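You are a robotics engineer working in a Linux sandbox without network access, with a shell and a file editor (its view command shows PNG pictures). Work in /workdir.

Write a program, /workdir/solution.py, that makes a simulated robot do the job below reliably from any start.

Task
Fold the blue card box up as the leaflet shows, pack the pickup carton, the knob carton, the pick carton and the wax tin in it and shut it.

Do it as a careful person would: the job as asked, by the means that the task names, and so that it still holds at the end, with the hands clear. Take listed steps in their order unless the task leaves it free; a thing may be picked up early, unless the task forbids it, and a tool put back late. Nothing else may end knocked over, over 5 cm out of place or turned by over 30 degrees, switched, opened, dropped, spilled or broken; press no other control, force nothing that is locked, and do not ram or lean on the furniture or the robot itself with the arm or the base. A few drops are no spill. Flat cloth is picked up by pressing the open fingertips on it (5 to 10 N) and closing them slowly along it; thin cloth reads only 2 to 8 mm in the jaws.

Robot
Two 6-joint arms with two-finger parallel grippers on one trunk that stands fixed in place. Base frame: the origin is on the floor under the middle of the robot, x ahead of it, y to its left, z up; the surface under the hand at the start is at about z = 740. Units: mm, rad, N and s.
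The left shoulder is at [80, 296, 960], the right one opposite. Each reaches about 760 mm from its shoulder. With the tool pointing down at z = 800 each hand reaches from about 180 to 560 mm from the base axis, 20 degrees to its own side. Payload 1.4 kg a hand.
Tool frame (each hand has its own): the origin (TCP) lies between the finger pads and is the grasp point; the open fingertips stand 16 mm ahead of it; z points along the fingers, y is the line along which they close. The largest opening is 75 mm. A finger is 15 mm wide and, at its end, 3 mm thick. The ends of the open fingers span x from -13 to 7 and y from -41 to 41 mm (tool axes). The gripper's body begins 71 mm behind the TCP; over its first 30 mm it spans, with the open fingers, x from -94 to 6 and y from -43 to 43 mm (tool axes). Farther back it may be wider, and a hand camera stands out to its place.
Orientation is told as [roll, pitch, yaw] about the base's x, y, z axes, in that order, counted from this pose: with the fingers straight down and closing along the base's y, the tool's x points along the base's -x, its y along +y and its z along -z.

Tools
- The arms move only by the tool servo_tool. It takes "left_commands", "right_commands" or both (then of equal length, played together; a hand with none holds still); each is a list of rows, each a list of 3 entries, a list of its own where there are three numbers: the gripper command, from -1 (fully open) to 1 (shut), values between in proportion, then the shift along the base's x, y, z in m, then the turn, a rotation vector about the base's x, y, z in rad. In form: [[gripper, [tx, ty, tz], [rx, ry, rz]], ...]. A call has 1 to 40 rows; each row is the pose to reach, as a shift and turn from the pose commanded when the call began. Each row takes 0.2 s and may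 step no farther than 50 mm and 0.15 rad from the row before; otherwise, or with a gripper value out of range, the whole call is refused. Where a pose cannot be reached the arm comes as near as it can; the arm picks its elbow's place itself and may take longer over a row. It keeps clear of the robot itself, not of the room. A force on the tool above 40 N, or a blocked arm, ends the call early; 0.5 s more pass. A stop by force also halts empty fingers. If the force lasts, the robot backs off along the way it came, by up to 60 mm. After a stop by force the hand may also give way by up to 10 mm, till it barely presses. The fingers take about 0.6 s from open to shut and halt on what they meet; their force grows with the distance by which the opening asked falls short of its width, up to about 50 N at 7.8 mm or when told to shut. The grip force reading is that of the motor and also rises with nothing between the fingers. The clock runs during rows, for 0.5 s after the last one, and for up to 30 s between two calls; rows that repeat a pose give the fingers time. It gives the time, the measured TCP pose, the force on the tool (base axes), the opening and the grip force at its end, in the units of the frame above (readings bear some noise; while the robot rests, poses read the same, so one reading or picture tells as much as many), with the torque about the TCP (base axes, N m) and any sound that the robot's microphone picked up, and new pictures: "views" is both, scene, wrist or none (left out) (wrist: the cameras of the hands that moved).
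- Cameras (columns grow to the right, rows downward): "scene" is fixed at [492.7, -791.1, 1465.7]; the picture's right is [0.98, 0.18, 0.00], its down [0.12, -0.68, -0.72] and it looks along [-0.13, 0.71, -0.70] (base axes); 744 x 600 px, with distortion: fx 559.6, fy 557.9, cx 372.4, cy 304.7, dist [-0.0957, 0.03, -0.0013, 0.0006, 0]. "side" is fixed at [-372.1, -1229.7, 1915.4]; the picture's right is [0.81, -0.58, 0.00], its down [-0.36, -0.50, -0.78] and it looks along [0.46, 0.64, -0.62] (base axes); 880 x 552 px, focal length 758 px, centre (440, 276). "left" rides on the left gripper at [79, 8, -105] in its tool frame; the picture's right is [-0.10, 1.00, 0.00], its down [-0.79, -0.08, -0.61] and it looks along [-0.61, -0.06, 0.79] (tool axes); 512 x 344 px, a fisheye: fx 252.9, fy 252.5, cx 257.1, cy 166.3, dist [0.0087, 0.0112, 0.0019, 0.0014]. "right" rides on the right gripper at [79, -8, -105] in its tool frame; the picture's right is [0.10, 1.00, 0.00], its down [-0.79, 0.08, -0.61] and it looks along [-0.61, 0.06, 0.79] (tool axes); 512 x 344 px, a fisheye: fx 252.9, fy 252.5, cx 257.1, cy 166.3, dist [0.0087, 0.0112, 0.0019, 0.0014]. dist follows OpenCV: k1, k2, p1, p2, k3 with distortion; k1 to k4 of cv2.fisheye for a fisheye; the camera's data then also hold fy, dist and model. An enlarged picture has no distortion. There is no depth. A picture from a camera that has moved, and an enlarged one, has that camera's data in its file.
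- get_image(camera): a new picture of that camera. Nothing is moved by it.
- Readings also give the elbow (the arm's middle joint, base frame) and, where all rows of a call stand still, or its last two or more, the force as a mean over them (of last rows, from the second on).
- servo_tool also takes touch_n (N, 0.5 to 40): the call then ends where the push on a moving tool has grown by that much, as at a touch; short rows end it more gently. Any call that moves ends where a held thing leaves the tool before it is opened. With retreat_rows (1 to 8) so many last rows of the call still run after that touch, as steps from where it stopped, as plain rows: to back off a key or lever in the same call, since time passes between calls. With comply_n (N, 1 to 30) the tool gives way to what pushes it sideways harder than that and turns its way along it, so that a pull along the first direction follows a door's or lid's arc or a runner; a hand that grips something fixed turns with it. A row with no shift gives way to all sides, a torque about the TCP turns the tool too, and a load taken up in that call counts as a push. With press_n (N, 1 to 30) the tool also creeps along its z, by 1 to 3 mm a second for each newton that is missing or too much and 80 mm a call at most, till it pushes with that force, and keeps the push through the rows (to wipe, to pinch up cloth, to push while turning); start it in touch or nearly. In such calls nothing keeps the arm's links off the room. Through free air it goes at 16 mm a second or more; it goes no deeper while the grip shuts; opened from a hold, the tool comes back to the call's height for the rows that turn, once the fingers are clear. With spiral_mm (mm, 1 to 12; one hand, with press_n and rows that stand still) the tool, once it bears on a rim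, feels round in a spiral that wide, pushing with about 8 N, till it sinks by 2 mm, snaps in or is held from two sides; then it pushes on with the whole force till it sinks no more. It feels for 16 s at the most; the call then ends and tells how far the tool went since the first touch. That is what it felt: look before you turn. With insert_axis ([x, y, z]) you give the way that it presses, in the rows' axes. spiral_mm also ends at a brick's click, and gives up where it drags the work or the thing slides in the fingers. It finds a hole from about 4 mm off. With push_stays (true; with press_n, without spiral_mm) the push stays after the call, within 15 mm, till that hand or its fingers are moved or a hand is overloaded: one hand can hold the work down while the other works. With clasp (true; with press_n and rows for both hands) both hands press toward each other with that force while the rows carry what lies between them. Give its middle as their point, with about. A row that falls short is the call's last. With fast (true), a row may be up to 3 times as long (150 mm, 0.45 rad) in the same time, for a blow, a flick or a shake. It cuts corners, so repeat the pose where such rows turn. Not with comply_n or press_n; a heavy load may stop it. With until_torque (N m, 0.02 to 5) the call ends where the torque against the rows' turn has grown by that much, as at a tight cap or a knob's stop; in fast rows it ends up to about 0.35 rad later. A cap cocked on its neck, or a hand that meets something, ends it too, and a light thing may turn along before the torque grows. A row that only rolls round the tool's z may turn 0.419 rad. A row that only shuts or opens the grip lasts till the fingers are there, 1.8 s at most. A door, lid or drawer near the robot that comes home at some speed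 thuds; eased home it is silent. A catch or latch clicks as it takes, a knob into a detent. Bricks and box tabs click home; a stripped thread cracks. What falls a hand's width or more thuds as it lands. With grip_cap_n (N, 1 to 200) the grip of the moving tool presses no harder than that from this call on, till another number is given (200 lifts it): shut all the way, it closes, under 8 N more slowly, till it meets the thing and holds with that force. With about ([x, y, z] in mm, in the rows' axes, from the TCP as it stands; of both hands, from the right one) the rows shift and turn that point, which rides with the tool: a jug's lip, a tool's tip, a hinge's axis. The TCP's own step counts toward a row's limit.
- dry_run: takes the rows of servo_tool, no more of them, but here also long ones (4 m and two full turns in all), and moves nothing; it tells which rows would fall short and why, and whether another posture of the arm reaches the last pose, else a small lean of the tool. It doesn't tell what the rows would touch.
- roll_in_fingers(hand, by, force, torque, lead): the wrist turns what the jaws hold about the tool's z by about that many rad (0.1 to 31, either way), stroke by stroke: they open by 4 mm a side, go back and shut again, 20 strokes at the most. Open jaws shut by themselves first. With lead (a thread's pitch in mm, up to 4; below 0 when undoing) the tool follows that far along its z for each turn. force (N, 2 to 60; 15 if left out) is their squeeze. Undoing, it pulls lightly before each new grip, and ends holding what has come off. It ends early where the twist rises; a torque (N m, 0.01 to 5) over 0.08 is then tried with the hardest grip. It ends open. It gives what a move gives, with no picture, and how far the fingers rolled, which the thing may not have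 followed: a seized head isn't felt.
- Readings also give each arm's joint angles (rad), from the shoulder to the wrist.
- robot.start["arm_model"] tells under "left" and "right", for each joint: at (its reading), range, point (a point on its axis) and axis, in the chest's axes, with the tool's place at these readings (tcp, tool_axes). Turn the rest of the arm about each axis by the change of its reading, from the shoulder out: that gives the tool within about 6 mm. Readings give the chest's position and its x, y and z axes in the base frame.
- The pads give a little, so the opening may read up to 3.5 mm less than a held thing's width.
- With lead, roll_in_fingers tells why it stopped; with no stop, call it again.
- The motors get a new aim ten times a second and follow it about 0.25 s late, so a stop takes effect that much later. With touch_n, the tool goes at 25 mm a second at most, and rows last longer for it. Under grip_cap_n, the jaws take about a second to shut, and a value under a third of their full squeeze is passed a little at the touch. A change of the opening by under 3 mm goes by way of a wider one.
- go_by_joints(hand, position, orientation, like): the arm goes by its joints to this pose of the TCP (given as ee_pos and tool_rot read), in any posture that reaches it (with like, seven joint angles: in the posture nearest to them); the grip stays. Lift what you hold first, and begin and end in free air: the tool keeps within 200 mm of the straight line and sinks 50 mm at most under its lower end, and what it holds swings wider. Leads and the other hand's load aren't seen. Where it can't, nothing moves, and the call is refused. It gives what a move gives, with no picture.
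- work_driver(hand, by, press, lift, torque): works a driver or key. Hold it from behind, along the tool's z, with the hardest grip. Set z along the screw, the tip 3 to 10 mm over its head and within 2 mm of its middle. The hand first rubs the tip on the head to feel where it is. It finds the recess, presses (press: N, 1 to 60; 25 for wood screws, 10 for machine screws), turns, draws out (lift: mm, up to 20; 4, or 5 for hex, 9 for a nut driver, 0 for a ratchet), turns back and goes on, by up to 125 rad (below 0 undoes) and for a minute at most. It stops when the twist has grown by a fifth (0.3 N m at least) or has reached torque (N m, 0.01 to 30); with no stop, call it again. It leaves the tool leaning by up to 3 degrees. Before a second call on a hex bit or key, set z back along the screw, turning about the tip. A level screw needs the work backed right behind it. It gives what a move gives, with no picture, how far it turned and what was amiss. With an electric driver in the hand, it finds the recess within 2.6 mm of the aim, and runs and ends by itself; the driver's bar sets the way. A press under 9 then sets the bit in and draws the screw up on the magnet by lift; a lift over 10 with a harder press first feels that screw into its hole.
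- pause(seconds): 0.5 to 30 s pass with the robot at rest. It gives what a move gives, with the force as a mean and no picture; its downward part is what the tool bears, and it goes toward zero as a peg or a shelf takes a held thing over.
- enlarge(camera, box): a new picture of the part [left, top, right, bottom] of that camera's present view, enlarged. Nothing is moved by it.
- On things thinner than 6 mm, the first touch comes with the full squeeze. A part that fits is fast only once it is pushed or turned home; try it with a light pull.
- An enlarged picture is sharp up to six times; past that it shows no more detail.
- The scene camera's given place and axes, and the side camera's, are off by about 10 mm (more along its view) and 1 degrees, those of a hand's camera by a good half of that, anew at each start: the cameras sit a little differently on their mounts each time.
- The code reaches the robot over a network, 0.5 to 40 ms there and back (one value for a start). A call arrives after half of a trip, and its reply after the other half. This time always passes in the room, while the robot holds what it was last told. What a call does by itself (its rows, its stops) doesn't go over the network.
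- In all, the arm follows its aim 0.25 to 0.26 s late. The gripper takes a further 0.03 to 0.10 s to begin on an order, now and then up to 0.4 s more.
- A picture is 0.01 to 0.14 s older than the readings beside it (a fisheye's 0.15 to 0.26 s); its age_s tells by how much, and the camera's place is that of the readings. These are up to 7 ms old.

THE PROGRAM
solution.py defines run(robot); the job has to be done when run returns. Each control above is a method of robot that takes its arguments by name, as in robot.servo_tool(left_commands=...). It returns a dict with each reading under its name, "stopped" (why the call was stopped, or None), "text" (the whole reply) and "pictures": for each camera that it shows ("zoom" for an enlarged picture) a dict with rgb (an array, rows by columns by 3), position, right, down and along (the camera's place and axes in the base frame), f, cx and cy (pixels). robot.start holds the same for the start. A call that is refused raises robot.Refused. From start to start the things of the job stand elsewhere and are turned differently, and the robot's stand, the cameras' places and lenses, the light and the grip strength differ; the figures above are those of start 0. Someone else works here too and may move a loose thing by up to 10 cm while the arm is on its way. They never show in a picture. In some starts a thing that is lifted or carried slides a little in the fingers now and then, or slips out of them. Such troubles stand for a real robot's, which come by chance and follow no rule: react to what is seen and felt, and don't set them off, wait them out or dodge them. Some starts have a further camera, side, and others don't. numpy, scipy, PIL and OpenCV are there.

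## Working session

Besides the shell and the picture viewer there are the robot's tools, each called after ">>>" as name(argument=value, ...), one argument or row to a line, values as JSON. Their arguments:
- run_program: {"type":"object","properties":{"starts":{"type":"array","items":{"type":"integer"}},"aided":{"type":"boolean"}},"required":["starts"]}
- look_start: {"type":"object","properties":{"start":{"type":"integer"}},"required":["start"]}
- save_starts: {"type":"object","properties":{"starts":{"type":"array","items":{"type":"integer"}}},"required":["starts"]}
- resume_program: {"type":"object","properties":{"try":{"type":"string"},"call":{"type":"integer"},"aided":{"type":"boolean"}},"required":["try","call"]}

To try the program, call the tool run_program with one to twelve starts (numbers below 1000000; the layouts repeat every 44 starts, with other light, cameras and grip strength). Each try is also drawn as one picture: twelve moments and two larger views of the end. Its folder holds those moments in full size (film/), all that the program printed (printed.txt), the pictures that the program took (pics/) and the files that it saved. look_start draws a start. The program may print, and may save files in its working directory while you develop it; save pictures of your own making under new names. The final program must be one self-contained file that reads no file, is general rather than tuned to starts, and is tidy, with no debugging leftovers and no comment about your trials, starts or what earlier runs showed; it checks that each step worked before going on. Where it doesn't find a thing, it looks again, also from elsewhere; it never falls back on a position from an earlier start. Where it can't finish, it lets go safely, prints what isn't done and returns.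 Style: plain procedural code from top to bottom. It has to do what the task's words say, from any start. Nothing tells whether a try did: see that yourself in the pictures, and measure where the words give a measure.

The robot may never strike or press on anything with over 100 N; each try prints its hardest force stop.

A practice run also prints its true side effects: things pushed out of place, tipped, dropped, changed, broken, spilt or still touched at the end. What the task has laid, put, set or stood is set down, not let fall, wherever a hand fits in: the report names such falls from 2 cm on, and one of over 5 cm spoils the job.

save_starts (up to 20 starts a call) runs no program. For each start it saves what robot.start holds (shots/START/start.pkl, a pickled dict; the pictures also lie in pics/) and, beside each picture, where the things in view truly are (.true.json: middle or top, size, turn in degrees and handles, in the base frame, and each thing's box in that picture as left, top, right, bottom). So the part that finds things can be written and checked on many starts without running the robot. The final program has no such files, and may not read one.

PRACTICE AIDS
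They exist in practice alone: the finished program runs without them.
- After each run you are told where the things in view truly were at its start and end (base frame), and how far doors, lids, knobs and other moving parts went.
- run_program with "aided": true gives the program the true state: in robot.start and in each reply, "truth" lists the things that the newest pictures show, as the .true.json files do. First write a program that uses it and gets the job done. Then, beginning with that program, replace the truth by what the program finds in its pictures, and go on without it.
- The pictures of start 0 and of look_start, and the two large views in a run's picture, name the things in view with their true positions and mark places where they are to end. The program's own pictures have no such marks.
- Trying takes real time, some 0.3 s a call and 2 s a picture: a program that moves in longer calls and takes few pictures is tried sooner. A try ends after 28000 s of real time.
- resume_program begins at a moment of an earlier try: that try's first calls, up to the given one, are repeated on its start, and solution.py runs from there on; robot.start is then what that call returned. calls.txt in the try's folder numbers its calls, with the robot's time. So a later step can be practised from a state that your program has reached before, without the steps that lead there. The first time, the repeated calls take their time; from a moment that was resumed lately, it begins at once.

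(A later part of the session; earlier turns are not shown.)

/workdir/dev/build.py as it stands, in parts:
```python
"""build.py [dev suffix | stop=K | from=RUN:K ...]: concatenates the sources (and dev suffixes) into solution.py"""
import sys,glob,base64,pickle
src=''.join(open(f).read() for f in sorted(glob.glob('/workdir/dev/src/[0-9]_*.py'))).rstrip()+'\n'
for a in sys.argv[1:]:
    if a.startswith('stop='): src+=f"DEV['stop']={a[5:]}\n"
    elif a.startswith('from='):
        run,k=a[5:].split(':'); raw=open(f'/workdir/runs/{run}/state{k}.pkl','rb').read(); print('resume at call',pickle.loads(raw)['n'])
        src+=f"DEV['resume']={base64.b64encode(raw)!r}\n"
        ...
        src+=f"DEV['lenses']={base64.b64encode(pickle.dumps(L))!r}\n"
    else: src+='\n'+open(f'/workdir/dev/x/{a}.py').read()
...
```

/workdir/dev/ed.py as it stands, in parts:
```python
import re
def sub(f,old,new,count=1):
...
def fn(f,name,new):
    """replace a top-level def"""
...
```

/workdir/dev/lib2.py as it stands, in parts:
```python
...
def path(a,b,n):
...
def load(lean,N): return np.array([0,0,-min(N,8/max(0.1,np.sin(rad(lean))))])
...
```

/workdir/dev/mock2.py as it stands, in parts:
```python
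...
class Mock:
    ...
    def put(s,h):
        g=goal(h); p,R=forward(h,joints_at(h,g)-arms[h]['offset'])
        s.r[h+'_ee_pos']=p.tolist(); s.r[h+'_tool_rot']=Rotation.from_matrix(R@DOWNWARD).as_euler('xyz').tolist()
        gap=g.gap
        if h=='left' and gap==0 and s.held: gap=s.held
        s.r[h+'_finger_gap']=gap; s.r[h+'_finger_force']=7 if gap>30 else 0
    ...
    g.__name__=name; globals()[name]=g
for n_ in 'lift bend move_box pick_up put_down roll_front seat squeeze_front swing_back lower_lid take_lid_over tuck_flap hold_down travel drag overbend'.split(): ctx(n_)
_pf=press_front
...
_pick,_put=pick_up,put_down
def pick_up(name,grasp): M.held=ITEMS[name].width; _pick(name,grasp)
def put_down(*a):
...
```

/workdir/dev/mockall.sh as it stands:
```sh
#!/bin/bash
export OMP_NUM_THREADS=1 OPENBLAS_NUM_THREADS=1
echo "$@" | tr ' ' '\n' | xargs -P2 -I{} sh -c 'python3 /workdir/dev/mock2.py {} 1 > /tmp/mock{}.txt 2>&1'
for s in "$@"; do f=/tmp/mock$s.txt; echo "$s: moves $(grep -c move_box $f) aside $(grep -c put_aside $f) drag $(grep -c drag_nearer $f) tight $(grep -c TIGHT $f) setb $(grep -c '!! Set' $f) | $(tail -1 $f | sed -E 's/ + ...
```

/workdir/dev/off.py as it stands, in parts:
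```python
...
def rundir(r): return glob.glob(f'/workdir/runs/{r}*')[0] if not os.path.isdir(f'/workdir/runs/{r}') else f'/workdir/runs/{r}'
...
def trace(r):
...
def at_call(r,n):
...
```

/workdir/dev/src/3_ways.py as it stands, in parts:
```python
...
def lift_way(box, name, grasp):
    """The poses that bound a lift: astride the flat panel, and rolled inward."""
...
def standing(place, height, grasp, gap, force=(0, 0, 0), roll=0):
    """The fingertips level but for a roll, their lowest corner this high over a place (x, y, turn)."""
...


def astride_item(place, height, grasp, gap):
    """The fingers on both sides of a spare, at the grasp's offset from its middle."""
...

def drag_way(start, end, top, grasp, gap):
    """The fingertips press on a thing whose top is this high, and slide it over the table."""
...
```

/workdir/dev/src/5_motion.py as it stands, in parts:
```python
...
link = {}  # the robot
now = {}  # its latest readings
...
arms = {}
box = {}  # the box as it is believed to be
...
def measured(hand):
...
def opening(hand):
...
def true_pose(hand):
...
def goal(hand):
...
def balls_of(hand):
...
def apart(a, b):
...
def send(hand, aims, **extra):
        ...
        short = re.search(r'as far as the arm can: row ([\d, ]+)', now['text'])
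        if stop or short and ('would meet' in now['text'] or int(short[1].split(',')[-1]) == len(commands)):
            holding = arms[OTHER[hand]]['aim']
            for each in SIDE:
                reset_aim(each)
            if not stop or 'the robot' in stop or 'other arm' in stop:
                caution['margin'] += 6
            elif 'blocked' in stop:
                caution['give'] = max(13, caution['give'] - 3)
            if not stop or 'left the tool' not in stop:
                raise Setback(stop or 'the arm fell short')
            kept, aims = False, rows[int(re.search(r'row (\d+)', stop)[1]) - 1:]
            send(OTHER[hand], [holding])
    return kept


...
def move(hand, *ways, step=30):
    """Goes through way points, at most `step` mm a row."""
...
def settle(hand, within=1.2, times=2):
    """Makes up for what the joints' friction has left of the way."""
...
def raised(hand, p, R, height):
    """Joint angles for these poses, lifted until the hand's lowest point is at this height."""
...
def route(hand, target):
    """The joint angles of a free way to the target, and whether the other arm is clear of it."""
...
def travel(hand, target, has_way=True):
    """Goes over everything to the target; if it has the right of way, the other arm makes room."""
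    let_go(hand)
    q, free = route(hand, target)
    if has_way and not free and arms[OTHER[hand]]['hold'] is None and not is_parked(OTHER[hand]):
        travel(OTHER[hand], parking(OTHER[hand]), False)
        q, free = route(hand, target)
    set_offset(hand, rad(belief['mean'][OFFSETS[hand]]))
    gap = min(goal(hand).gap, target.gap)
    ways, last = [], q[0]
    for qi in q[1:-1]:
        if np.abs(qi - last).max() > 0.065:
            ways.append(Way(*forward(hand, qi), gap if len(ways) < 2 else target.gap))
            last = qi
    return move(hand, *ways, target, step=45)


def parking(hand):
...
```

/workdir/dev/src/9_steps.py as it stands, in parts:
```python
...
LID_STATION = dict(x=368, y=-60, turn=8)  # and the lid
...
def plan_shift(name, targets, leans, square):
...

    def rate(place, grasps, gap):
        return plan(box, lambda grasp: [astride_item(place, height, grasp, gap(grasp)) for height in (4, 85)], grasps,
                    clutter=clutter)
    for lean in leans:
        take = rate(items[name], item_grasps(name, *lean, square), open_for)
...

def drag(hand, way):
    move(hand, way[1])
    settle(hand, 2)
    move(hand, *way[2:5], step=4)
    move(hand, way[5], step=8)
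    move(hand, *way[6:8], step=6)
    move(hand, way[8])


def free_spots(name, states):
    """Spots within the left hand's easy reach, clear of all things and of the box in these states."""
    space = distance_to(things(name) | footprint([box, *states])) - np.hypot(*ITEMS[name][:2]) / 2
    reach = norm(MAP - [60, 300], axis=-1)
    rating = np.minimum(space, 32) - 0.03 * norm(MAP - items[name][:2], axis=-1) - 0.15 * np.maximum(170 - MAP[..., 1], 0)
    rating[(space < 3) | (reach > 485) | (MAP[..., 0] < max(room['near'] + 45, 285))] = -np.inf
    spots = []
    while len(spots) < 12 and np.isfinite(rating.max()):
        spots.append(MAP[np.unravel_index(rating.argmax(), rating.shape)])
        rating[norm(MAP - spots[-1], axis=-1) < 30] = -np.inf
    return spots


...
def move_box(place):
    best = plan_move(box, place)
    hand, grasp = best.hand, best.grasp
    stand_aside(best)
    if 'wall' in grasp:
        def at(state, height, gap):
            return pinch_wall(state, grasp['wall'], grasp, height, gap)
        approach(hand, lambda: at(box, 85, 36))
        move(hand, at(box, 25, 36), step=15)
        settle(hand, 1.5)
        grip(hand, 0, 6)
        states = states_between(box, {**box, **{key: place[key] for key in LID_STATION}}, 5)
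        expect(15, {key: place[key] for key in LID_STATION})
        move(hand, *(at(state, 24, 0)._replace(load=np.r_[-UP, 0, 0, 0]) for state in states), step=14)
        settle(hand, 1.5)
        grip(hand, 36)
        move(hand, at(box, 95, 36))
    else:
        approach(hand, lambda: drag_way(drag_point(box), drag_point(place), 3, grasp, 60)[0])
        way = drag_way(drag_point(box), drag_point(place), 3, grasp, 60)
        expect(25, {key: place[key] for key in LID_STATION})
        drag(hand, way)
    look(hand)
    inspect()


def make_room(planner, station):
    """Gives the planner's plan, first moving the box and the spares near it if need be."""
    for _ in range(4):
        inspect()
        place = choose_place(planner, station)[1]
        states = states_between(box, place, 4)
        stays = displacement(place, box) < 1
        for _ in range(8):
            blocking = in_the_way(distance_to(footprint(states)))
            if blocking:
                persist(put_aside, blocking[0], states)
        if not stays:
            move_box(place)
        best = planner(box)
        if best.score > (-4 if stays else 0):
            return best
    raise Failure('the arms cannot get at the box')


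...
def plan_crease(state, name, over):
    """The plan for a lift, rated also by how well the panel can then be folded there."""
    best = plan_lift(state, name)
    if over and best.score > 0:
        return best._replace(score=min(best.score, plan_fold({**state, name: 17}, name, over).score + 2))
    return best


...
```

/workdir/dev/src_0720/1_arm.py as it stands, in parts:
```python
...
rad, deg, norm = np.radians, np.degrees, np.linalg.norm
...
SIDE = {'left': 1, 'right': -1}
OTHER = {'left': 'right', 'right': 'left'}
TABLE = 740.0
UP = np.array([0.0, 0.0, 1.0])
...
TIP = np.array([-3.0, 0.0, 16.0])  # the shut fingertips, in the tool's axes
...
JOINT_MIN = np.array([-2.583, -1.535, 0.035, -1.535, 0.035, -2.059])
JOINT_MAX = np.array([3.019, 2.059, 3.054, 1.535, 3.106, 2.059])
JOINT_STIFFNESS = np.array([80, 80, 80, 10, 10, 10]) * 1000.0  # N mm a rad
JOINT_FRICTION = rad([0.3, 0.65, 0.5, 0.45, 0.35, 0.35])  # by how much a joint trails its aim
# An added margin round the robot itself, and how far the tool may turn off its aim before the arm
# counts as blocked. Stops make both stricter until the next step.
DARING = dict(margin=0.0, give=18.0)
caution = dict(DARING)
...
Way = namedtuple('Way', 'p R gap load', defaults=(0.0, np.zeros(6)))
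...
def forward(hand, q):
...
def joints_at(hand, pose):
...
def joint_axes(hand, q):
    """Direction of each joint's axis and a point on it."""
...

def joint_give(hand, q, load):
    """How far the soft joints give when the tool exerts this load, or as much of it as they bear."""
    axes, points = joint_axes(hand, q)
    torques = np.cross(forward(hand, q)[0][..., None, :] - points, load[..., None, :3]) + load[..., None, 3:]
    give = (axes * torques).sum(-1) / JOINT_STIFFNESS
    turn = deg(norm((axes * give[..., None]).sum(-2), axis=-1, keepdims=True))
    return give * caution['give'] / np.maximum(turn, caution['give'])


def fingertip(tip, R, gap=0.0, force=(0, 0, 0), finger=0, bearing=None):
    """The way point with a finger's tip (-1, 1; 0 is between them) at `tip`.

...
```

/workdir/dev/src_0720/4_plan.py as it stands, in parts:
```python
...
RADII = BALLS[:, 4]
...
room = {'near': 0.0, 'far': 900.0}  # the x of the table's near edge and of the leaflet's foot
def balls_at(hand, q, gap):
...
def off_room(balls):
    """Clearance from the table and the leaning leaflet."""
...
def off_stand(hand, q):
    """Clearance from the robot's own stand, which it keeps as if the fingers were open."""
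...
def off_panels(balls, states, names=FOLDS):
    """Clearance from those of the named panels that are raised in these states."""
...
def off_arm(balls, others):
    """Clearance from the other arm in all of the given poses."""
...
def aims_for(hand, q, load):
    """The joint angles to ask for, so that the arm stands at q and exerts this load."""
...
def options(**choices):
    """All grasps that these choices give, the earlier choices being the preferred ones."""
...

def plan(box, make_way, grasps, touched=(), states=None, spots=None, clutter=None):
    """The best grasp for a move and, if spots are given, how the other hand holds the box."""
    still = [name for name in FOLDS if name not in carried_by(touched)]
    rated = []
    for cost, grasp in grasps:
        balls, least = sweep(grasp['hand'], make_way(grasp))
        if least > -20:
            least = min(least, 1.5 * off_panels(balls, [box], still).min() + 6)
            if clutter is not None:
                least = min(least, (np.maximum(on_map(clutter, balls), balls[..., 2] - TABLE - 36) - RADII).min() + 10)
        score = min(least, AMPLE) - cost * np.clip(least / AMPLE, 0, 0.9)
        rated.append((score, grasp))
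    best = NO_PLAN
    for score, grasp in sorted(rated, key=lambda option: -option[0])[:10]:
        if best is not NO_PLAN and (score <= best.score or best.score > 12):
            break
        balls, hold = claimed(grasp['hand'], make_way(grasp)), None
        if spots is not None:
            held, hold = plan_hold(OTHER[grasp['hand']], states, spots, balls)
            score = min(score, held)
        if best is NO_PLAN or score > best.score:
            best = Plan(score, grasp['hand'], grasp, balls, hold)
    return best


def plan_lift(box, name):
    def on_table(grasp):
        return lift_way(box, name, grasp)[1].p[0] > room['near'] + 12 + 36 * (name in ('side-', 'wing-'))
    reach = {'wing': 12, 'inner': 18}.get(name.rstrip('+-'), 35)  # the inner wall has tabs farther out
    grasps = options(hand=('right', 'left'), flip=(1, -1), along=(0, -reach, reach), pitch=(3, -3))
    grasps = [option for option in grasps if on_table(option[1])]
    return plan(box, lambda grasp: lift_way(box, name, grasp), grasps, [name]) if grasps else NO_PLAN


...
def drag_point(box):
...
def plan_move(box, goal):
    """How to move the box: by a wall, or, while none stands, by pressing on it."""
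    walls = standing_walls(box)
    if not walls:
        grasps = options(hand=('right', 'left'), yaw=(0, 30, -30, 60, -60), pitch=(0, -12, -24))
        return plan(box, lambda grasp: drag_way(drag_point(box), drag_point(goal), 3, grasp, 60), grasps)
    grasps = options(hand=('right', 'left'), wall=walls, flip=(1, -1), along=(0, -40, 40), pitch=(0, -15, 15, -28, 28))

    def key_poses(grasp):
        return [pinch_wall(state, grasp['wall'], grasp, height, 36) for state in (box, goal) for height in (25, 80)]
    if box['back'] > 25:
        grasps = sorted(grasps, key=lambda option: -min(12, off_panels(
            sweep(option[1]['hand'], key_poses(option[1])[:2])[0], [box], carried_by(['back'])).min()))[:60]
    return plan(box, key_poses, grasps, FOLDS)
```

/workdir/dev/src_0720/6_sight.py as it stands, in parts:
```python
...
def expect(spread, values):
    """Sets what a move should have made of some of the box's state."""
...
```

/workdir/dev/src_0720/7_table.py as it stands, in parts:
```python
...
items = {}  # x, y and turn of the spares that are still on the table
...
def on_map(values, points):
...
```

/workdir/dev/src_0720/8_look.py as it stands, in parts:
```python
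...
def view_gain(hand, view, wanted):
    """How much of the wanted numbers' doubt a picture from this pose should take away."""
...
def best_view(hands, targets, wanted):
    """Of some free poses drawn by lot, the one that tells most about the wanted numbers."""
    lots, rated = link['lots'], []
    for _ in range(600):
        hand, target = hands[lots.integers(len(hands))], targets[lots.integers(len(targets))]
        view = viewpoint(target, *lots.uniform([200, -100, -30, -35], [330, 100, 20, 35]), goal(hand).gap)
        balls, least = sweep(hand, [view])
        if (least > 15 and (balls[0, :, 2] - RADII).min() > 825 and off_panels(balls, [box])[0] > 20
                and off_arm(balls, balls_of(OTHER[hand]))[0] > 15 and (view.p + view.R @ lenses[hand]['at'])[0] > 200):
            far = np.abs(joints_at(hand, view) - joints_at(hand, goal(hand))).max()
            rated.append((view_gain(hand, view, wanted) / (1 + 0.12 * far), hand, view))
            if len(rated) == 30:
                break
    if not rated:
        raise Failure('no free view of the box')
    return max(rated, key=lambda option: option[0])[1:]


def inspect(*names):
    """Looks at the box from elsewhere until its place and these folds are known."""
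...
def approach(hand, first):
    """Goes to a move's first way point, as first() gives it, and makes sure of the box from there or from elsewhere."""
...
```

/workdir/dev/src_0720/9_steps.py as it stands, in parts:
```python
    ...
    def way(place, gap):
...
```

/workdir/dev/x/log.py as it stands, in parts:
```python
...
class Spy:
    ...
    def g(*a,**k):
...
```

```bash
cd /workdir/dev; sed -n 438,442p ../runs/096_start6/calls.txt | cut -c1-300; cat > t7.py <<'E'
exec(open('off.py').read())
rows=[]
for d in sorted(glob.glob('/workdir/runs/09[1-6]*')):
    r=os.path.basename(d)
    if not os.path.exists(d+'/trace.pkl'): continue
    tr=trace(r)
    for n,t in tr.items():
        if t['name']!='servo_tool' or n+1 not in tr: continue
        h='left' if 'left_commands' in t['k'] else 'right'; N=t['k'][h+'_commands']
        at_call(r,n); g=goal(h); stop=now.get('stopped') or ''
        m=measured(h)
        if 'blocked' in stop:
            hb='left' if '(left' in stop else 'right'; g=goal(hb); m=measured(hb); row=int(re.search(r'row (\d+)',stop)[1])
            q=joints_at(hb,g); caution['give']=99; aim=aims_for(hb,q,g.load)+arms[hb]['lead']; A=Way(*forward(hb,aim)); G=Way(*forward(hb,q-arms[hb]['offset']))
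            a0=arms[hb]['aim']
            print(r,n,h[0],hb[0],f'row {row}/{N} load',g.load[:3],f'final aim off {apart(A,G)[0]:.0f}mm {deg(apart(A,G)[1]):.0f}deg; before {apart(a0,m)[0]:.0f}mm {deg(apart(a0,m)[1]):.0f}deg lean {deg(np.arccos(-g.R[2,2])):.0f} dq',deg(aim-q+arms[hb]['offset']))
        elif not stop and norm(g.load[:3])>5:
            A=Way(*tr[n+1]['arms'][h]['aim']); dq=deg(joints_at(h,A)-joints_at(h,m))
            rows.append((*apart(A,m),*np.abs(dq),norm(now[h+'_wrist_force']),N))
R=np.array(rows); R[:,1]=deg(R[:,1]); print(len(R)); print(np.percentile(R,[50,80,90,95,99,100],axis=0))
print(R[np.argsort(-R[:,0])[:12]])
E
python3 t7.py
```

```text
438 793.3 s servo_tool
439 795.7 s servo_tool
440 796.4 s go_by_joints
441 797.1 s go_by_joints
442 798.5 s servo_tool
091_start5 101 r r row 13/13 load [ -2.3  -0.1 -13.3] final aim off 118mm 22deg; before 69mm 44deg lean 37 dq [ 0.6  3.8  3.8 13.3  0.6 -2.7]
091_start5 123 r r row 13/13 load [ -2.3  -0.1 -13.3] final aim off 119mm 22deg; before 67mm 44deg lean 37 dq [ 0.6  3.9  3.9 13.3  0.6 -2.7]
091_start7 43 r r row 13/13 load [ -2.3  -0.3 -13.3] final aim off 109mm 21deg; before 51mm 44deg lean 37 dq [ 0.4  3.8  3.5 13.1  2.  -2.1]
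091_start7 82 l l row 9/9 load [  0.   0. -17.] final aim off 132mm 22deg; before 10mm 2deg lean 28 dq [ 0.3  6.1  4.1 11.6 -4.1  2.2]
091_start7 93 l l row 9/9 load [  0.   0. -17.] final aim off 132mm 22deg; before 10mm 2deg lean 28 dq [ 0.2  6.1  4.1 11.6 -4.1  2.2]
091_start7 106 l l row 9/9 load [  0.   0. -17.] final aim off 131mm 22deg; before 9mm 2deg lean 28 dq [ 0.   6.2  4.2 10.9 -4.2  2.1]
091_start7 117 l l row 9/9 load [  0.   0. -17.] final aim off 132mm 22deg; before 8mm 2deg lean 28 dq [-0.3  6.2  4.1 11.6 -4.2  1.8]
092_start10 534 l l row 8/8 load [  0.    0.  -12.4] final aim off 128mm 19deg; before 10mm 2deg lean 40 dq [-0.2  6.2  2.8 10.1  2.5 -1.5]
092_start10 548 l l row 8/8 load [  0.    0.  -12.4] final aim off 130mm 19deg; before 12mm 2deg lean 40 dq [ 0.1  6.3  2.9 10.3  2.  -1.2]
092_start10 562 l l row 8/8 load [  0.    0.  -12.4] final aim off 133mm 20deg; before 12mm 2deg lean 40 dq [ 0.   6.2  3.6  9.8  2.  -1.2]
092_start10 576 l l row 8/8 load [  0.    0.  -12.4] final aim off 130mm 19deg; before 10mm 2deg lean 40 dq [ 0.1  6.1  3.4  9.6  2.1 -1.4]
092_start10 591 l l row 8/8 load [  0.    0.  -12.4] final aim off 133mm 20deg; before 12mm 2deg lean 40 dq [ 0.   6.1  3.4 10.3  2.4 -1.7]
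094_start10 455 l l row 7/7 load [  0.    0.  -10.4] final aim off 112mm 16deg; before 15mm 3deg lean 40 dq [-0.2  5.   3.4  8.   1.8 -0.9]
094_start10 468 l l row 7/7 load [  0.    0.  -10.4] final aim off 112mm 17deg; before 13mm 2deg lean 40 dq [ 0.3  4.9  3.2  8.6  1.8 -1. ]
095_start0 499 l l row 1/1 load [-2.5 -0.3 -9.4] final aim off 108mm 17deg; before 110mm 16deg lean 40 dq [ 0.7  4.9  2.7  9.  -0.7 -0.8]
095_start2 74 l l row 9/9 load [  0.   0. -17.] final aim off 159mm 24deg; before 32mm 5deg lean 28 dq [ 0.1  8.4  4.9 10.3  6.1 -1.7]
095_start5 98 r r row 13/13 load [ -2.2  -0.5 -13.3] final aim off 118mm 21deg; before 68mm 45deg lean 37 dq [ 0.5  3.9  3.9 13.1  1.9 -2.4]
095_start5 492 l l row 1/1 load [-2.5 -0.3 -9.4] final aim off 108mm 17deg; before 110mm 17deg lean 40 dq [ 0.7  5.   2.6  9.2 -0.7 -1.2]
095_start5 506 l l row 7/7 load [ 0.   0.  -9.4] final aim off 95mm 15deg; before 7mm 2deg lean 40 dq [ 0.3  4.5  2.2  7.7  2.2 -1.6]
096_start4 465 l l row 7/7 load [ 0.   0.  -9.4] final aim off 106mm 16deg; before 27mm 5deg lean 40 dq [-0.1  4.7  3.2  7.7  2.4 -1.4]
096_start4 610 l l row 9/9 load [-3.1  0.6 -8.6] final aim off 117mm 19deg; before 2mm 1deg lean 48 dq [-0.1  4.9  2.8 11.1  0.  -0.1]
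096_start4 624 l l row 9/9 load [-3.   0.6 -8.6] final aim off 123mm 20deg; before 9mm 2deg lean 48 dq [ 0.1  4.6  3.6 11.6  0.4 -0.1]
096_start4 640 l l row 9/9 load [-3.   0.6 -8.6] final aim off 119mm 19deg; before 8mm 2deg lean 48 dq [ 0.2  5.   2.7 11.6  0.4  0.1]
096_start4 666 l l row 9/9 load [-3.1  0.6 -8.6] final aim off 125mm 20deg; before 11mm 3deg lean 48 dq [-0.2  4.8  3.6 11.6  0.  -0.1]
096_start4 680 l l row 9/9 load [-3.   0.7 -8.6] final aim off 123mm 20deg; before 10mm 2deg lean 48 dq [ 0.3  4.6  3.6 11.6  0.6  0.4]
096_start4 695 l l row 9/9 load [-3.1  0.6 -8.6] final aim off 125mm 20deg; before 12mm 3deg lean 48 dq [-0.2  4.9  3.7 11.2  0.1 -0.2]
096_start4 739 l l row 9/9 load [-3.   0.6 -8.6] final aim off 123mm 20deg; before 10mm 2deg lean 48 dq [-0.3  4.6  3.6 11.6 -0.1 -0.3]
096_start46 108 r r row 13/13 load [ -2.3  -0.1 -13.3] final aim off 116mm 21deg; before 80mm 46deg lean 37 dq [ 0.5  3.7  3.8 13.1  2.1 -2.2]
096_start46 413 r r row 13/13 load [ -2.3  -0.3 -13.3] final aim off 105mm 19deg; before 69mm 44deg lean 37 dq [-0.3  3.6  3.6 11.6  3.9 -2.3]
096_start46 487 l l row 1/1 load [-2.5 -0.4 -9.4] final aim off 108mm 17deg; before 112mm 17deg lean 40 dq [ 1.2  5.3  2.1  9.1 -0.7 -1. ]
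096_start46 636 l l row 9/9 load [-2.   2.4 -8.6] final aim off 124mm 20deg; before 12mm 3deg lean 48 dq [-0.5  4.6  4.2 10.7  1.8  0.3]
096_start46 650 l l row 9/9 load [-2.1  2.3 -8.6] final aim off 122mm 20deg; before 10mm 2deg lean 48 dq [-0.6  4.6  3.6 11.4  0.8 -0.5]
096_start46 700 l l row 9/9 load [-2.   2.3 -8.6] final aim off 122mm 20deg; before 9mm 2deg lean 48 dq [-0.1  4.6  3.6 11.4  1.5  0.2]
096_start46 714 l l row 9/9 load [-2.1  2.3 -8.6] final aim off 122mm 20deg; before 7mm 2deg lean 48 dq [-0.4  4.6  3.6 11.4  0.8 -0.4]
096_start46 750 l l row 9/9 load [-2.1  2.3 -8.6] final aim off 122mm 20deg; before 7mm 2deg lean 48 dq [-0.5  4.6  3.6 11.4  1.4  0. ]
096_start46 791 l l row 9/9 load [-2.1  2.3 -8.6] final aim off 122mm 20deg; before 10mm 2deg lean 48 dq [-0.2  4.6  3.5 11.3  1.6  0.1]
096_start47 504 l l row 9/9 load [  0.   0. -17.] final aim off 155mm 24deg; before 8mm 2deg lean 28 dq [ 0.3  7.6  4.8 11.  -4.4  1.9]
096_start6 194 l l row 1/1 load [-2.5  0.  -9.4] final aim off 102mm 16deg; before 98mm 15deg lean 40 dq [ 1.   4.5  3.   9.   1.2 -0.8]
096_start6 211 l l row 1/1 load [-2.5  0.1 -9.4] final aim off 104mm 17deg; before 102mm 15deg lean 40 dq [ 0.7  4.5  3.3  9.   1.6 -1.5]
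096_start6 439 l l row 7/7 load [ 0.   0.  -9.4] final aim off 101mm 15deg; before 21mm 3deg lean 40 dq [ 0.1  5.   3.   6.7 -0.2 -0.3]
096_start6 455 l l row 7/7 load [ 0.   0.  -9.4] final aim off 99mm 14deg; before 19mm 3deg lean 40 dq [-0.1  5.   2.8  6.6 -0.8 -0.1]
096_start6 475 l l row 1/1 load [ 2.5  0.1 -9.4] final aim off 102mm 15deg; before 96mm 14deg lean 40 dq [-0.8  4.8  1.8  8.3  0.2  1.5]
1887
[[ 54.3   6.4   0.2   4.2   2.2   2.8   2.7   0.3  15.8   1. ]
 [ 72.9  10.9   0.5   5.5   3.    5.4   4.    0.9  17.9   7. ]
 [ 90.1  14.6   0.8   6.2   3.4   7.2   4.6   1.4  19.5   9. ]
 [101.3  16.7   1.    7.    3.8   8.8   5.9   2.   21.1  13. ]
 [123.7  19.4   1.8   8.3   4.3  12.    7.9   2.9  25.3  24. ]
 [133.9  21.1   5.9  12.2  23.6  23.   14.5  14.2  31.4  24. ]]
[[133.9  19.5   1.    7.9   4.8   6.6   2.5   0.2  20.4   1. ]
 [132.   19.1   0.1   8.    4.5   6.6   0.2   0.3  21.1   9. ]
 [131.   20.7   0.4   7.4   3.7   9.3   3.    1.2  19.    9. ]
 [130.5  20.6   1.3   7.4   3.6   9.5   0.7   1.   19.7   1. ]
 [130.   10.2   5.9  11.1   2.6   3.8   2.2   8.6   8.5   1. ]
 [129.7  20.5   0.2   6.8   4.2   9.1   3.2   1.6  17.8   9. ]
 [129.   20.5   0.9   6.9   3.9   9.5   0.9   1.4  19.6   1. ]
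 [128.1  18.3   1.4   8.1   3.8   6.3   0.    0.4  20.5   1. ]
 [127.8  18.6   1.5   7.9   4.    6.7   0.1   0.7  21.1   1. ]
 [126.8  20.3   0.    7.    4.1   8.9   3.    1.7  19.7   9. ]
 [126.6  18.4   1.2   7.4   4.    6.9   1.2   1.1  19.1   1. ]
 [125.8  20.1   0.2   6.8   4.2   8.8   2.9   1.7  19.    9. ]]
```

```bash
cd /workdir/dev; cat > t7.py <<'E'
exec(open('off.py').read())
rows=[]
for d in sorted(glob.glob('/workdir/runs/09[1-6]*')):
    r=os.path.basename(d)
    if not os.path.exists(d+'/trace.pkl'): continue
    tr=trace(r)
    for n,t in tr.items():
        if t['name']!='servo_tool' or n+1 not in tr: continue
        h='left' if 'left_commands' in t['k'] else 'right'; N=t['k'][h+'_commands']
        at_call(r,n); g=goal(h); stop=now.get('stopped') or ''
        m=measured(h); b='blocked' in stop
        if norm(g.load[:3])>5 and (b or not stop):
            if b:
                q=joints_at(h,g); caution['give']=18 if r>'095' else 99; A=Way(*forward(h,aims_for(h,q,g.load)+arms[h]['lead']))
            else: A=Way(*tr[n+1]['arms'][h]['aim'])
            G=Way(*forward(h,joints_at(h,g)-arms[h]['offset']))
            a0=arms[h]['aim']; dq=deg(joints_at(h,A)-joints_at(h,G))
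            dt=now['time']-tr[n-1]['r']['time']-0.2*N-0.5
            rows.append((b,apart(A,G)[0],deg(apart(A,G)[1]),norm(g.load[:3]),N,apart(a0,A)[0],deg(np.arccos(-g.R[2,2])),*dq[1:5],(A.p-G.p)@g.R[:,2],(A.p-G.p)[2],dt,norm(now[h+'_wrist_force']),int(r[:3]),int(r.split('start')[1]),n))
R=np.array(rows,float); np.save('/tmp/blk.npy',R); np.set_printoptions(precision=0,linewidth=200,threshold=100000)
S=R[(R[:,1]>88)]; print(len(S),S[:,0].sum())
print('blk off rot load N moved lean dq2 dq3 dq4 dq5 alongz dz dt F run start n')
S=S[(S[:,3]<12.5)&(S[:,6]>35)&(S[:,6]<45)]
for s in S[np.lexsort((S[:,17],S[:,16],S[:,15]))]: print(*[f'{v:4.0f}' if i!=13 else f'{v:4.1f}' for i,v in enumerate(s)])
E
python3 t7.py
```

```text
260 42.0
blk off rot load N moved lean dq2 dq3 dq4 dq5 alongz dz dt F run start n
   1  128   19   12    8  131   40    6    3   10    3   23  -99  0.5    2   92   10  534
   1  130   19   12    8  129   40    6    3   10    2   23 -100  0.5    1   92   10  548
   1  133   20   12    8  131   40    6    4   10    2   24 -102  0.5    2   92   10  562
   1  130   19   12    8  131   40    6    3   10    2   24 -101  0.6    1   92   10  576
   1  133   20   12    8  130   40    6    3   10    2   24 -102  0.5    2   92   10  591
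   1  112   16   10    7  109   40    5    3    8    2   21  -86  0.5    3   94   10  455
   1  112   17   10    7  110   40    5    3    9    2   20  -86  0.5    2   94   10  468
   0  103   15   10    7  102   40    5    3    8    2   20  -80 -0.0   13   94   10  481
   0  101   15   11    1   16   40    4    3    8   -0   17  -76  0.1   10   94   10  484
   0  100   15    9    7  100   40    5    2    8    2   19  -78 -0.0   12   95    0  496
   1  108   17   10    1   20   40    5    3    9   -1   17  -81  0.7    1   95    0  499
   0   98   14    9    7  101   40    5    2    7    2   21  -78 -0.0   11   95    0  514
   0   99   15   10    1   17   40    5    2    8   -0   18  -75  0.2   11   95    0  517
   0   99   15    9    7   95   40    5    2    8    2   15  -74 -0.0   14   95    5  489
   1  108   17   10    1   20   40    5    3    9   -1   12  -77  0.7    4   95    5  492
   1   95   15    9    7   98   40    4    2    8    2   14  -71  0.6    4   95    5  506
   1  106   16    9    7   95   40    5    3    8    2   18  -81  0.5    2   96    4  465
   0  101   15    9    7  100   40    5    2    8    2   20  -78  0.1   13   96    4  479
   0  101   15   10    1   17   40    5    2    8   -0   17  -75  0.1   12   96    4  482
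   1  102   16   10    1   21   40    5    3    9    1   13  -71  0.9    2   96    6  194
   0   90   14    9    7   88   40    4    3    7    4   16  -68 -0.0   13   96    6  208
   1  104   17   10    1   21   40    5    3    9    2   13  -73  0.6    4   96    6  211
   0   90   14    9    7   88   40    4    3    7    3   16  -68 -0.0   12   96    6  225
   1  101   15    9    7   95   40    5    3    7   -0   16  -76  0.5    1   96    6  439
   1   99   14    9    7   96   40    5    3    7   -1   17  -76  0.5    2   96    6  455
   1  102   15   10    1   23   40    5    2    8    0   25  -81  0.7    1   96    6  475
   0   98   15    9    7   99   40    5    2    8    2   20  -77  0.0   13   96   46  484
   1  108   17   10    1   20   40    5    2    9   -1   17  -80  0.7    1   96   46  487
   0   89   13    9    7   88   40    4    2    7    2   18  -70  0.1   12   96   46  502/workdir/dev/t7.py:19: RuntimeWarning: invalid value encountered in arccos
  rows.append((b,apart(A,G)[0],deg(apart(A,G)[1]),norm(g.load[:3]),N,apart(a0,A)[0],deg(np.arccos(-g.R[2,2])),*dq[1:5],(A.p-G.p)@g.R[:,2],(A.p-G.p)[2],dt,norm(now[h+'_wrist_force']),int(r[:3]),int(r.split('start')[1]),n))
```

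```bash
cd /workdir/dev; python3 - <<'E'
import numpy as np,cv2
R=np.load('/tmp/blk.npy')
im=np.full((620,1500,3),255,np.uint8)
def plot(x0,xs,ys,xr,yr,lab):
    for k in range(0,11):
        x=int(x0+40+k*43); y=580-k*55
        cv2.line(im,(x,30),(x,580),(225,225,225)); cv2.line(im,(x0+40,y),(x0+470,y),(225,225,225))
        cv2.putText(im,f'{xr*k/10:.0f}',(x-8,600),0,.4,0); cv2.putText(im,f'{yr*k/10:.0f}',(x0+8,y+4),0,.4,0)
    cv2.putText(im,lab,(x0+60,20),0,.5,0)
    for b in (0,1):
        for x,y in zip(xs[R[:,0]==b],ys[R[:,0]==b]):
            if np.isfinite(x+y): cv2.circle(im,(int(x0+40+x/xr*430),int(580-y/yr*550)),3 if b else 1,(0,0,255) if b else (150,80,0),1 if b else -1)
plot(0,R[:,3],R[:,1],30,150,'load vs off'); plot(500,R[:,6],R[:,1],60,150,'lean vs off'); plot(1000,R[:,6],R[:,2],60,30,'lean vs rot')
cv2.imwrite('/tmp/m.png',im)
E
```

```text
(no output)
```

View /tmp/m.png

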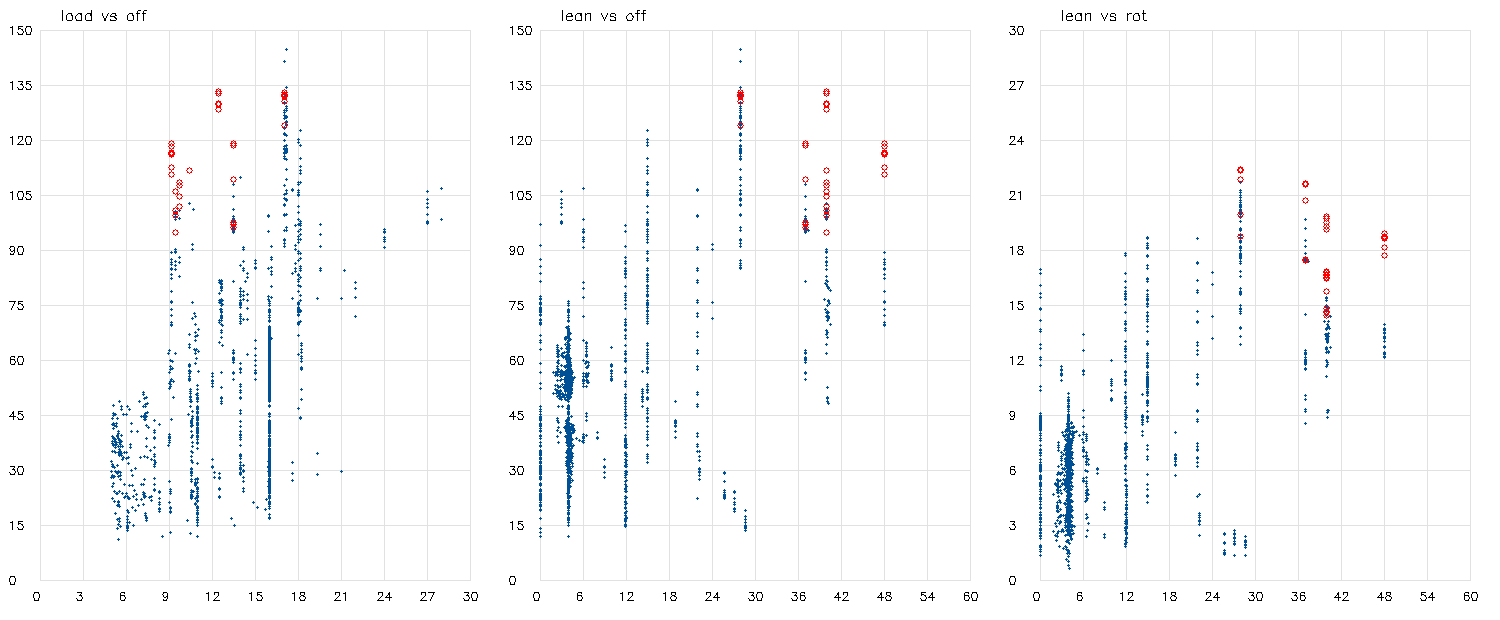

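```bash
cd /workdir/dev; cat > t4.py <<'E'
exec(open('off.py').read())
def cc(r,a,b):
    for n in range(a,b+1):
        if n not in trace(r): continue
        t=at_call(r,n); hs=[h for h in SIDE if h+'_commands' in t['k']]
        if not hs: continue
        h=hs[0]; g,m=goal(h),true_pose(h); B={x:balls_at(x,joints_at(x,measured(x)),opening(x)) for x in SIDE}
        D=norm(B['left'][:,None]-B['right'][None],axis=-1)-RADII[:,None]-RADII; i,j=np.unravel_index(D.argmin(),D.shape)
        print(n,h[0],t['k'][h+'_commands'],'goal',g.p+g.R@TIP-[0,0,740],'true',m.p+m.R@TIP-[0,0,740],'z',m.R[:,2].round(2).tolist(),f"gap {m.gap:.0f} armdist {D.min():.0f} {i},{j}",(now.get('stopped') or '')[:30], *re.findall(r'would meet[^)]*',now['text'])[:1])
if __name__=='__main__': cc(sys.argv[1],int(sys.argv[2]),int(sys.argv[3]))
E
python3 t4.py 096_start6 466 497; grep -n "^def make_room" -B1 -A0 src/9_steps.py
```

```text
466 l 40 goal [ 332.9 -312.7   48. ] true [ 346.4 -289.7   96.3] z [0.31, -0.53, -0.79] gap 0 armdist 63 8,48 
467 l 4 goal [ 332.9 -312.7   48. ] true [ 331.7 -313.2   51.7] z [0.32, -0.56, -0.76] gap 0 armdist 69 8,36 
468 l 1 goal [ 332.9 -312.7   48. ] true [ 331.8 -313.1   51.7] z [0.32, -0.56, -0.76] gap 0 armdist 69 8,36 
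469 l 2 goal [ 331.7 -313.6   10. ] true [ 330.4 -311.6    8.7] z [0.32, -0.55, -0.77] gap 0 armdist 83 8,36 
470 l 1 goal [ 331.7 -313.6   10. ] true [ 331.9 -315.3   12.2] z [0.32, -0.56, -0.76] gap 0 armdist 82 8,36 
471 l 1 goal [ 331.7 -313.6   10. ] true [ 332.3 -315.1   12. ] z [0.33, -0.56, -0.76] gap 0 armdist 81 8,36 
472 l 7 goal [ 331.7 -313.6    1. ] true [ 331.1 -315.9    3.5] z [0.32, -0.56, -0.76] gap 0 armdist 85 8,36 
473 r 16 goal [ 513.9 -346.8   58.2] true [ 514.4 -347.6   59.7] z [-0.13, -0.21, -0.97] gap 60 armdist 64 9,0 
474 r 1 goal [ 513.9 -346.8   58.2] true [ 514.2 -347.5   59.6] z [-0.13, -0.21, -0.97] gap 60 armdist 65 9,0 
475 l 1 goal [ 331.7 -313.6    1. ] true [ 336.8 -317.9    9.9] z [0.34, -0.57, -0.75] gap 0 armdist 63 9,0 stopped in row 1 (left hand): 
478 r 4 goal [ 514.3 -347.8   60.3] true [ 514.3 -348.1   60.3] z [-0.13, -0.21, -0.97] gap 75 armdist 63 9,0 
479 l 4 goal [ 336.4 -318.1   10.1] true [ 336.4 -318.1   10.1] z [0.34, -0.57, -0.75] gap 0 armdist 63 9,0 
480 r 3 goal [ 514.3 -348.1   95.9] true [ 513.8 -348.4   93.6] z [-0.13, -0.21, -0.97] gap 75 armdist 66 9,0 
481 l 7 goal [ 336.4 -318.2  112. ] true [ 335.6 -318.3  106.1] z [0.34, -0.57, -0.75] gap 0 armdist 5 8,0 
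483 r 17 goal [327.4 -98.5 133.8] true [329.5 -97.8 141.8] z [0.31, -0.17, -0.94] gap 75 armdist 30 4,10 
484 r 1 goal [327.4 -98.5 133.8] true [329.3 -97.6 141.7] z [0.31, -0.17, -0.94] gap 75 armdist 30 4,10 
485 l 39 goal [273. 410. 234.] true [ 336.  -315.7  125. ] z [0.33, -0.56, -0.76] gap 0 armdist 30 4,6  would meet the other arm; short by 7.0 mm and 0.0 rad
488 l 4 goal [ 335.1 -316.   125.3] true [ 334.7 -316.2  125.3] z [0.33, -0.56, -0.76] gap 0 armdist 31 4,6 
489 r 4 goal [328.5 -98.8 140.5] true [328.7 -99.  140.5] z [0.31, -0.17, -0.94] gap 75 armdist 32 4,6 
492 r 4 goal [ 370.9 -118.4  110.3] true [ 370.9 -118.4  109.3] z [0.13, -0.07, -0.99] gap 75 armdist 45 13,19 
493 r 1 goal [ 370.9 -118.4  110.3] true [ 371.8 -118.1  109.3] z [0.14, -0.06, -0.99] gap 75 armdist 46 13,19 
494 l 33 goal [273. 410. 234.] true [ 341.7 -258.8  175.8] z [0.33, -0.55, -0.76] gap 0 armdist -0 13,10  would meet the other arm; short by 18.0 mm and 0.0 rad
259-
260:def make_room(planner, station):
```

View /workdir/runs/096_start6/film/11_879s.png

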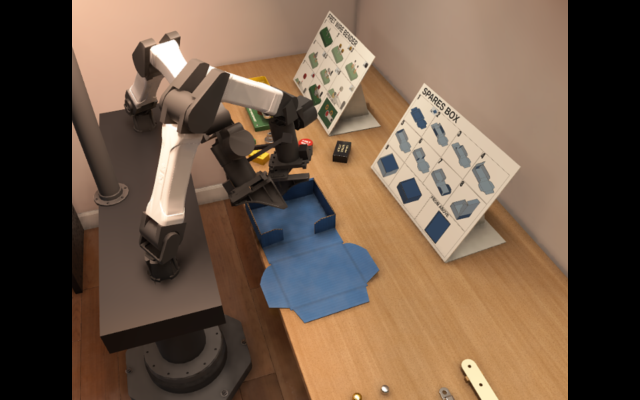

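```bash
cd /workdir/dev; cat > e1.py <<'E'
exec(open('ed.py').read())
fn('5_motion','route','''def route(hand, target, detours=0):
    """The joint angles of a free way to the target, and whether the other arm is clear of it."""
    start, other, best = goal(hand), balls_of(OTHER[hand]), None
    ends = np.array([joints_at(hand, start), joints_at(hand, target)])

    def above(way, height, aside=0):
        return raised(hand, way.p + [0, SIDE[hand] * aside, 0], way.R, height)

    def ways():
        for height, first, last in product((815, 860, 920, 990), (0, 130), (0, 130)):
            low = min(height, 860) if first or last else height
            yield [above(start, low), above(start, height if first else low, first),
                   above(target, height if last else low, last), above(target, low)], not (first or last)
        for _ in range(detours):
            via = np.clip(ends[0] + link['lots'].normal(0, 0.4, 6) - [0.3, 0, 0, 0, 0, 0], JOINT_MIN + 0.1, JOINT_MAX - 0.1)
            yield [above(start, 815), raised(hand, *forward(hand, via), 860), above(target, 860), above(target, 815)], True
    for stops, will_do in ways():
        stops = [ends[0], *stops, ends[1]]
        legs = [np.linspace(a, b, 2 + int(np.abs(b - a).max() / 0.06))[1:] for a, b in zip(stops, stops[1:])
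                if np.abs(b - a).max() > 1e-3]
        legs = [raised(hand, *forward(hand, leg), 815) if 0 < i < len(legs) - 1 else leg for i, leg in enumerate(legs)]
        q = np.vstack([ends[:1], *legs])
        balls = balls_at(hand, q, np.full(len(q), max(target.gap, start.gap)))
        clear = np.array([off_arm(balls, other), off_room(balls), off_stand(hand, q), off_panels(balls, [box])])
        lack = np.maximum(np.minimum(12, clear[:, [0, -1]].min(1) - 3) - clear.min(1), 0)
        cost = 10 * lack.sum() + np.abs(np.diff(q, axis=0)).max(1).sum()
        if best is None or cost < best[0]:
            best = (cost, q, lack[0] < 4 and clear[0, -1] > 0)
        if will_do and not lack.any():
            break
    return best[1:]
''')
sub('5_motion','''        travel(OTHER[hand], parking(OTHER[hand]), False)
        q, free = route(hand, target)
''','''        if not route(OTHER[hand], parking(OTHER[hand]), 200)[1]:
            travel(hand, parking(hand), False)
        travel(OTHER[hand], parking(OTHER[hand]), False)
        free = False
    if not free:
        q = route(hand, target, 200)[0]
''')
sub('8_look','''            rated.append((view_gain(hand, view, wanted) / (1 + 0.12 * far), hand, view))''','''            crossed = SIDE[hand] * (view.p[1] - goal(OTHER[hand]).p[1]) < 0
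            rated.append((view_gain(hand, view, wanted) / (1 + 0.12 * far + 2 * crossed), hand, view))''')
fn('1_arm','joint_give','''def joint_give(hand, q, load):
    """How far the soft joints give when the tool exerts this load, or as much of it as they bear.

    An arm whose aim lies too far off counts as blocked, the sooner the more its tool leans.
    """
    (axes, points), (p, R) = joint_axes(hand, q), forward(hand, q)
    swings = np.cross(axes, p[..., None, :] - points)
    give = ((swings * load[..., None, :3]).sum(-1) + (axes * load[..., None, 3:]).sum(-1)) / JOINT_STIFFNESS
    most = np.clip(204 - 3.5 * deg(np.arccos(np.clip(-R[..., 2, 2:], -1, 1))), 83, 120) * caution['force']
    return give * most / np.maximum(norm((swings * give[..., None]).sum(-2), axis=-1, keepdims=True), most)
''')
sub('1_arm','''# An added margin round the robot itself, and how far the tool may turn off its aim before the arm
# counts as blocked. Stops make both stricter until the next step.
DARING = dict(margin=0.0, give=18.0)''','''# An added margin round the robot itself, and the share of its force that an arm may use.
# Stops make both stricter until the next step.
DARING = dict(margin=0.0, force=1.0)''')
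sub('5_motion',"caution['give'] = max(13, caution['give'] - 3)","caution['force'] = max(0.7, caution['force'] - 0.13)")
sub('4_plan','''def plan(box, make_way, grasps, touched=(), states=None, spots=None, clutter=None):
    """The best grasp for a move and, if spots are given, how the other hand holds the box."""''','''def plan(box, make_way, grasps, touched=(), states=None, spots=None, off_more=None):
    """The best grasp for a move and, if spots are given, how the other hand holds the box.

    off_more gives a further clearance of the arm's balls.
    """''')
sub('4_plan','''            if clutter is not None:
                least = min(least, (np.maximum(on_map(clutter, balls), balls[..., 2] - TABLE - 36) - RADII).min() + 10)
''','''            if off_more:
                least = min(least, off_more(balls))
''')
E
python3 e1.py; grep -n "def lift_way" -A14 src/3_ways.py; grep -n "SIDEWAYS_LIMIT\|bearable" src/*.py
```

```text
36:def lift_way(box, name, grasp):
37-    """The poses that bound a lift: astride the flat panel, and rolled inward."""
38-    width = PANELS[name].width
39-    return [across_hinge(box, name, grasp, width + 10, 45, 0, 75, 1),
40-            across_hinge(box, name, grasp, width + 10, -1, -3, 72, 1, (0, -15), 0),
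41-            across_hinge(box, name, grasp, 3, 3, 18, width, -1, (-3, -19)),
42-            across_hinge(box, name, grasp, 3, 3, LIFT_ROLL, width, -1, (-3, -13)),
43-            across_hinge(box, name, grasp, 0, 55, LIFT_ROLL, width + 16, -1)]
44-
45-
46-LIFT_ROLL = 37
47-
48-
49-def crease_moment(name, angle):
50-    """What it takes (N mm) to bend a crease this far for the first time."""
src/3_ways.py:7:SIDEWAYS_LIMIT = 8.0  # the side load that the soft wrist bears well
src/3_ways.py:10:def bearable(lean, force):
src/3_ways.py:12:    return min(force, SIDEWAYS_LIMIT / max(0.1, sin(lean)))
src/3_ways.py:187:    down = -bearable(abs(grasp['pitch']) + 20, 10) * UP
src/5_motion.py:249:    move(hand, at(-4), at(-2, bearable(max(lean, 2.5 * lean - 42), force)), step=4)
src/9_steps.py:320:        down = bearable(angle, 20)
```

```bash
cd /workdir/dev; cat > e1.py <<'E'
exec(open('ed.py').read())
sub('4_plan',"off_more gives a further clearance of the arm's balls.","off_more gives a further clearance from the grasp and the arm's balls.")
sub('4_plan',"off_more(balls))","off_more(grasp, balls))")
fn('4_plan','plan_lift','''def plan_lift(box, name):
    def on_table(grasp, _=None):
        return lift_way(box, name, grasp)[1].p[0] - room['near'] - 8 - 36 * (name in ('side-', 'wing-'))
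    reach = {'wing': 12, 'inner': 18}.get(name.rstrip('+-'), 35)  # the inner wall has tabs farther out
    grasps = options(hand=('right', 'left'), flip=(1, -1), along=(0, -reach, reach), pitch=(3, -3))
    grasps = [option for option in grasps if on_table(option[1]) > -4]
    return plan(box, lambda grasp: lift_way(box, name, grasp), grasps, [name], off_more=on_table)
''')
sub('9_steps','''    def rate(place, grasps, gap):
        return plan(box, lambda grasp: [astride_item(place, height, grasp, gap(grasp)) for height in (4, 85)], grasps,
                    clutter=clutter)
''','''    def off_things(_, balls):
        return (np.maximum(on_map(clutter, balls), balls[..., 2] - TABLE - 36) - RADII).min() + 10

    def rate(place, grasps, gap):
        return plan(box, lambda grasp: [astride_item(place, height, grasp, gap(grasp)) for height in (4, 85)], grasps,
                    off_more=off_things)
''')
sub('9_steps','''    for _ in range(4):
        inspect()
        place = choose_place''','''    for attempt in range(5):
        inspect()
        place = choose_place''')
sub('9_steps',"if best.score > (-4 if stays else 0):","if best.score > (-4 if stays or attempt else 0):")
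# the box is the only thing still dragged
fn('3_ways','drag_way','''def drag_way(start, end, grasp):
    """The open fingertips press on the flat card and slide it over the table."""
    down = -10 * UP
    pull = down + np.r_[3.6 * (end - start)[:2] / norm((end - start)[:2]), 0]
    return [standing(place, height, grasp, 60, force) for place, height, force in (
        (start, 58, 0 * UP), (start, 10, 0 * UP), (start, -4, 0 * UP), (start, -2, down), (start, -2, pull),
        (end, -2, pull), (end, -2, down), (end, 3, 0 * UP), (end, 58, 0 * UP))]
''')
sub('4_plan',"drag_way(drag_point(box), drag_point(goal), 3, grasp, 60)","drag_way(drag_point(box), drag_point(goal), grasp)")
sub('9_steps','''        approach(hand, lambda: drag_way(drag_point(box), drag_point(place), 3, grasp, 60)[0])
        way = drag_way(drag_point(box), drag_point(place), 3, grasp, 60)
        expect(25, {key: place[key] for key in LID_STATION})
        drag(hand, way)
''','''        approach(hand, lambda: drag_way(drag_point(box), drag_point(place), grasp)[0])
        way = drag_way(drag_point(box), drag_point(place), grasp)
        expect(25, {key: place[key] for key in LID_STATION})
        move(hand, way[1])
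        settle(hand, 2)
        move(hand, *way[2:5], step=4)
        move(hand, way[5], step=8)
        move(hand, *way[6:8], step=6)
        move(hand, way[8])
''')
s=open('src/9_steps.py').read(); a=s.index('def drag(hand'); b=s.index('def free_spots'); open('src/9_steps.py','w').write(s[:a]+s[b:])
E
python3 e1.py; sed -i "s/ travel drag overbend/ travel overbend/" mock2.py; sed -i "s/def pick_up(name,grasp): M.held=ITEMS\[name\].width/def pick_up(name,grasp): M.held=min(grasp['width'],ITEMS[name].length)/; s/if h=='left' and gap==0 and s.held/if gap==0 and s.held and h==s.hh/; s/; _pick(name,grasp)/; M.hh=grasp['hand']; _pick(name,grasp)/" mock2.py; python3 build.py log; python3 chk.py
cat > t8.py <<'E'
exec(open('off.py').read())
link['lots']=np.random.default_rng(0); link['laden']=None
S=pickle.load(open(rundir('096_start6')+'/state5.pkl','rb')); room.update(S['room'])
for n in (484,493):
    at_call('096_start6',n)
    for h in SIDE:
        for d in (0,200):
            t=time.time(); q,free=route(h,parking(h),d); B=balls_at(h,q,np.full(len(q),goal(h).gap)); print(n,h,d,free,len(q),off_arm(B,balls_of(OTHER[h])).min().round(),off_panels(B,[box]).min().round(),f'{time.time()-t:.1f}s')
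E
python3 t8.py; ./mockall.sh 2 3 4 6 17 18
```

```text
unused: ['run'] lines 2530
484 left 0 False 44 -40.0 73.0 0.1s
484 left 200 False 43 -29.0 56.0 0.8s
484 right 0 False 28 -26.0 79.0 0.1s
484 right 200 True 35 18.0 79.0 0.1s
493 left 0 False 42 -30.0 80.0 0.1s
493 left 200 False 48 -9.0 39.0 0.9s
493 right 0 False 35 -5.0 67.0 0.1s
493 right 200 True 44 15.0 67.0 0.1s
2: moves 4 aside 3 drag 0 tight 1 setb 0 |  503 942 DONE cpu 43
3: moves 5 aside 2 drag 0 tight 1 setb 0 |  496 959 DONE cpu 62
4: moves 4 aside 3 drag 0 tight 1 setb 0 |  502 969 DONE cpu 56
6: moves 4 aside 2 drag 0 tight 1 setb 0 |  489 998 DONE cpu 106
17: moves 5 aside 2 drag 0 tight 1 setb 0 |  497 999 DONE cpu 88
18: moves 4 aside 2 drag 0 tight 1 setb 0 |  487 928 DONE cpu 59
```

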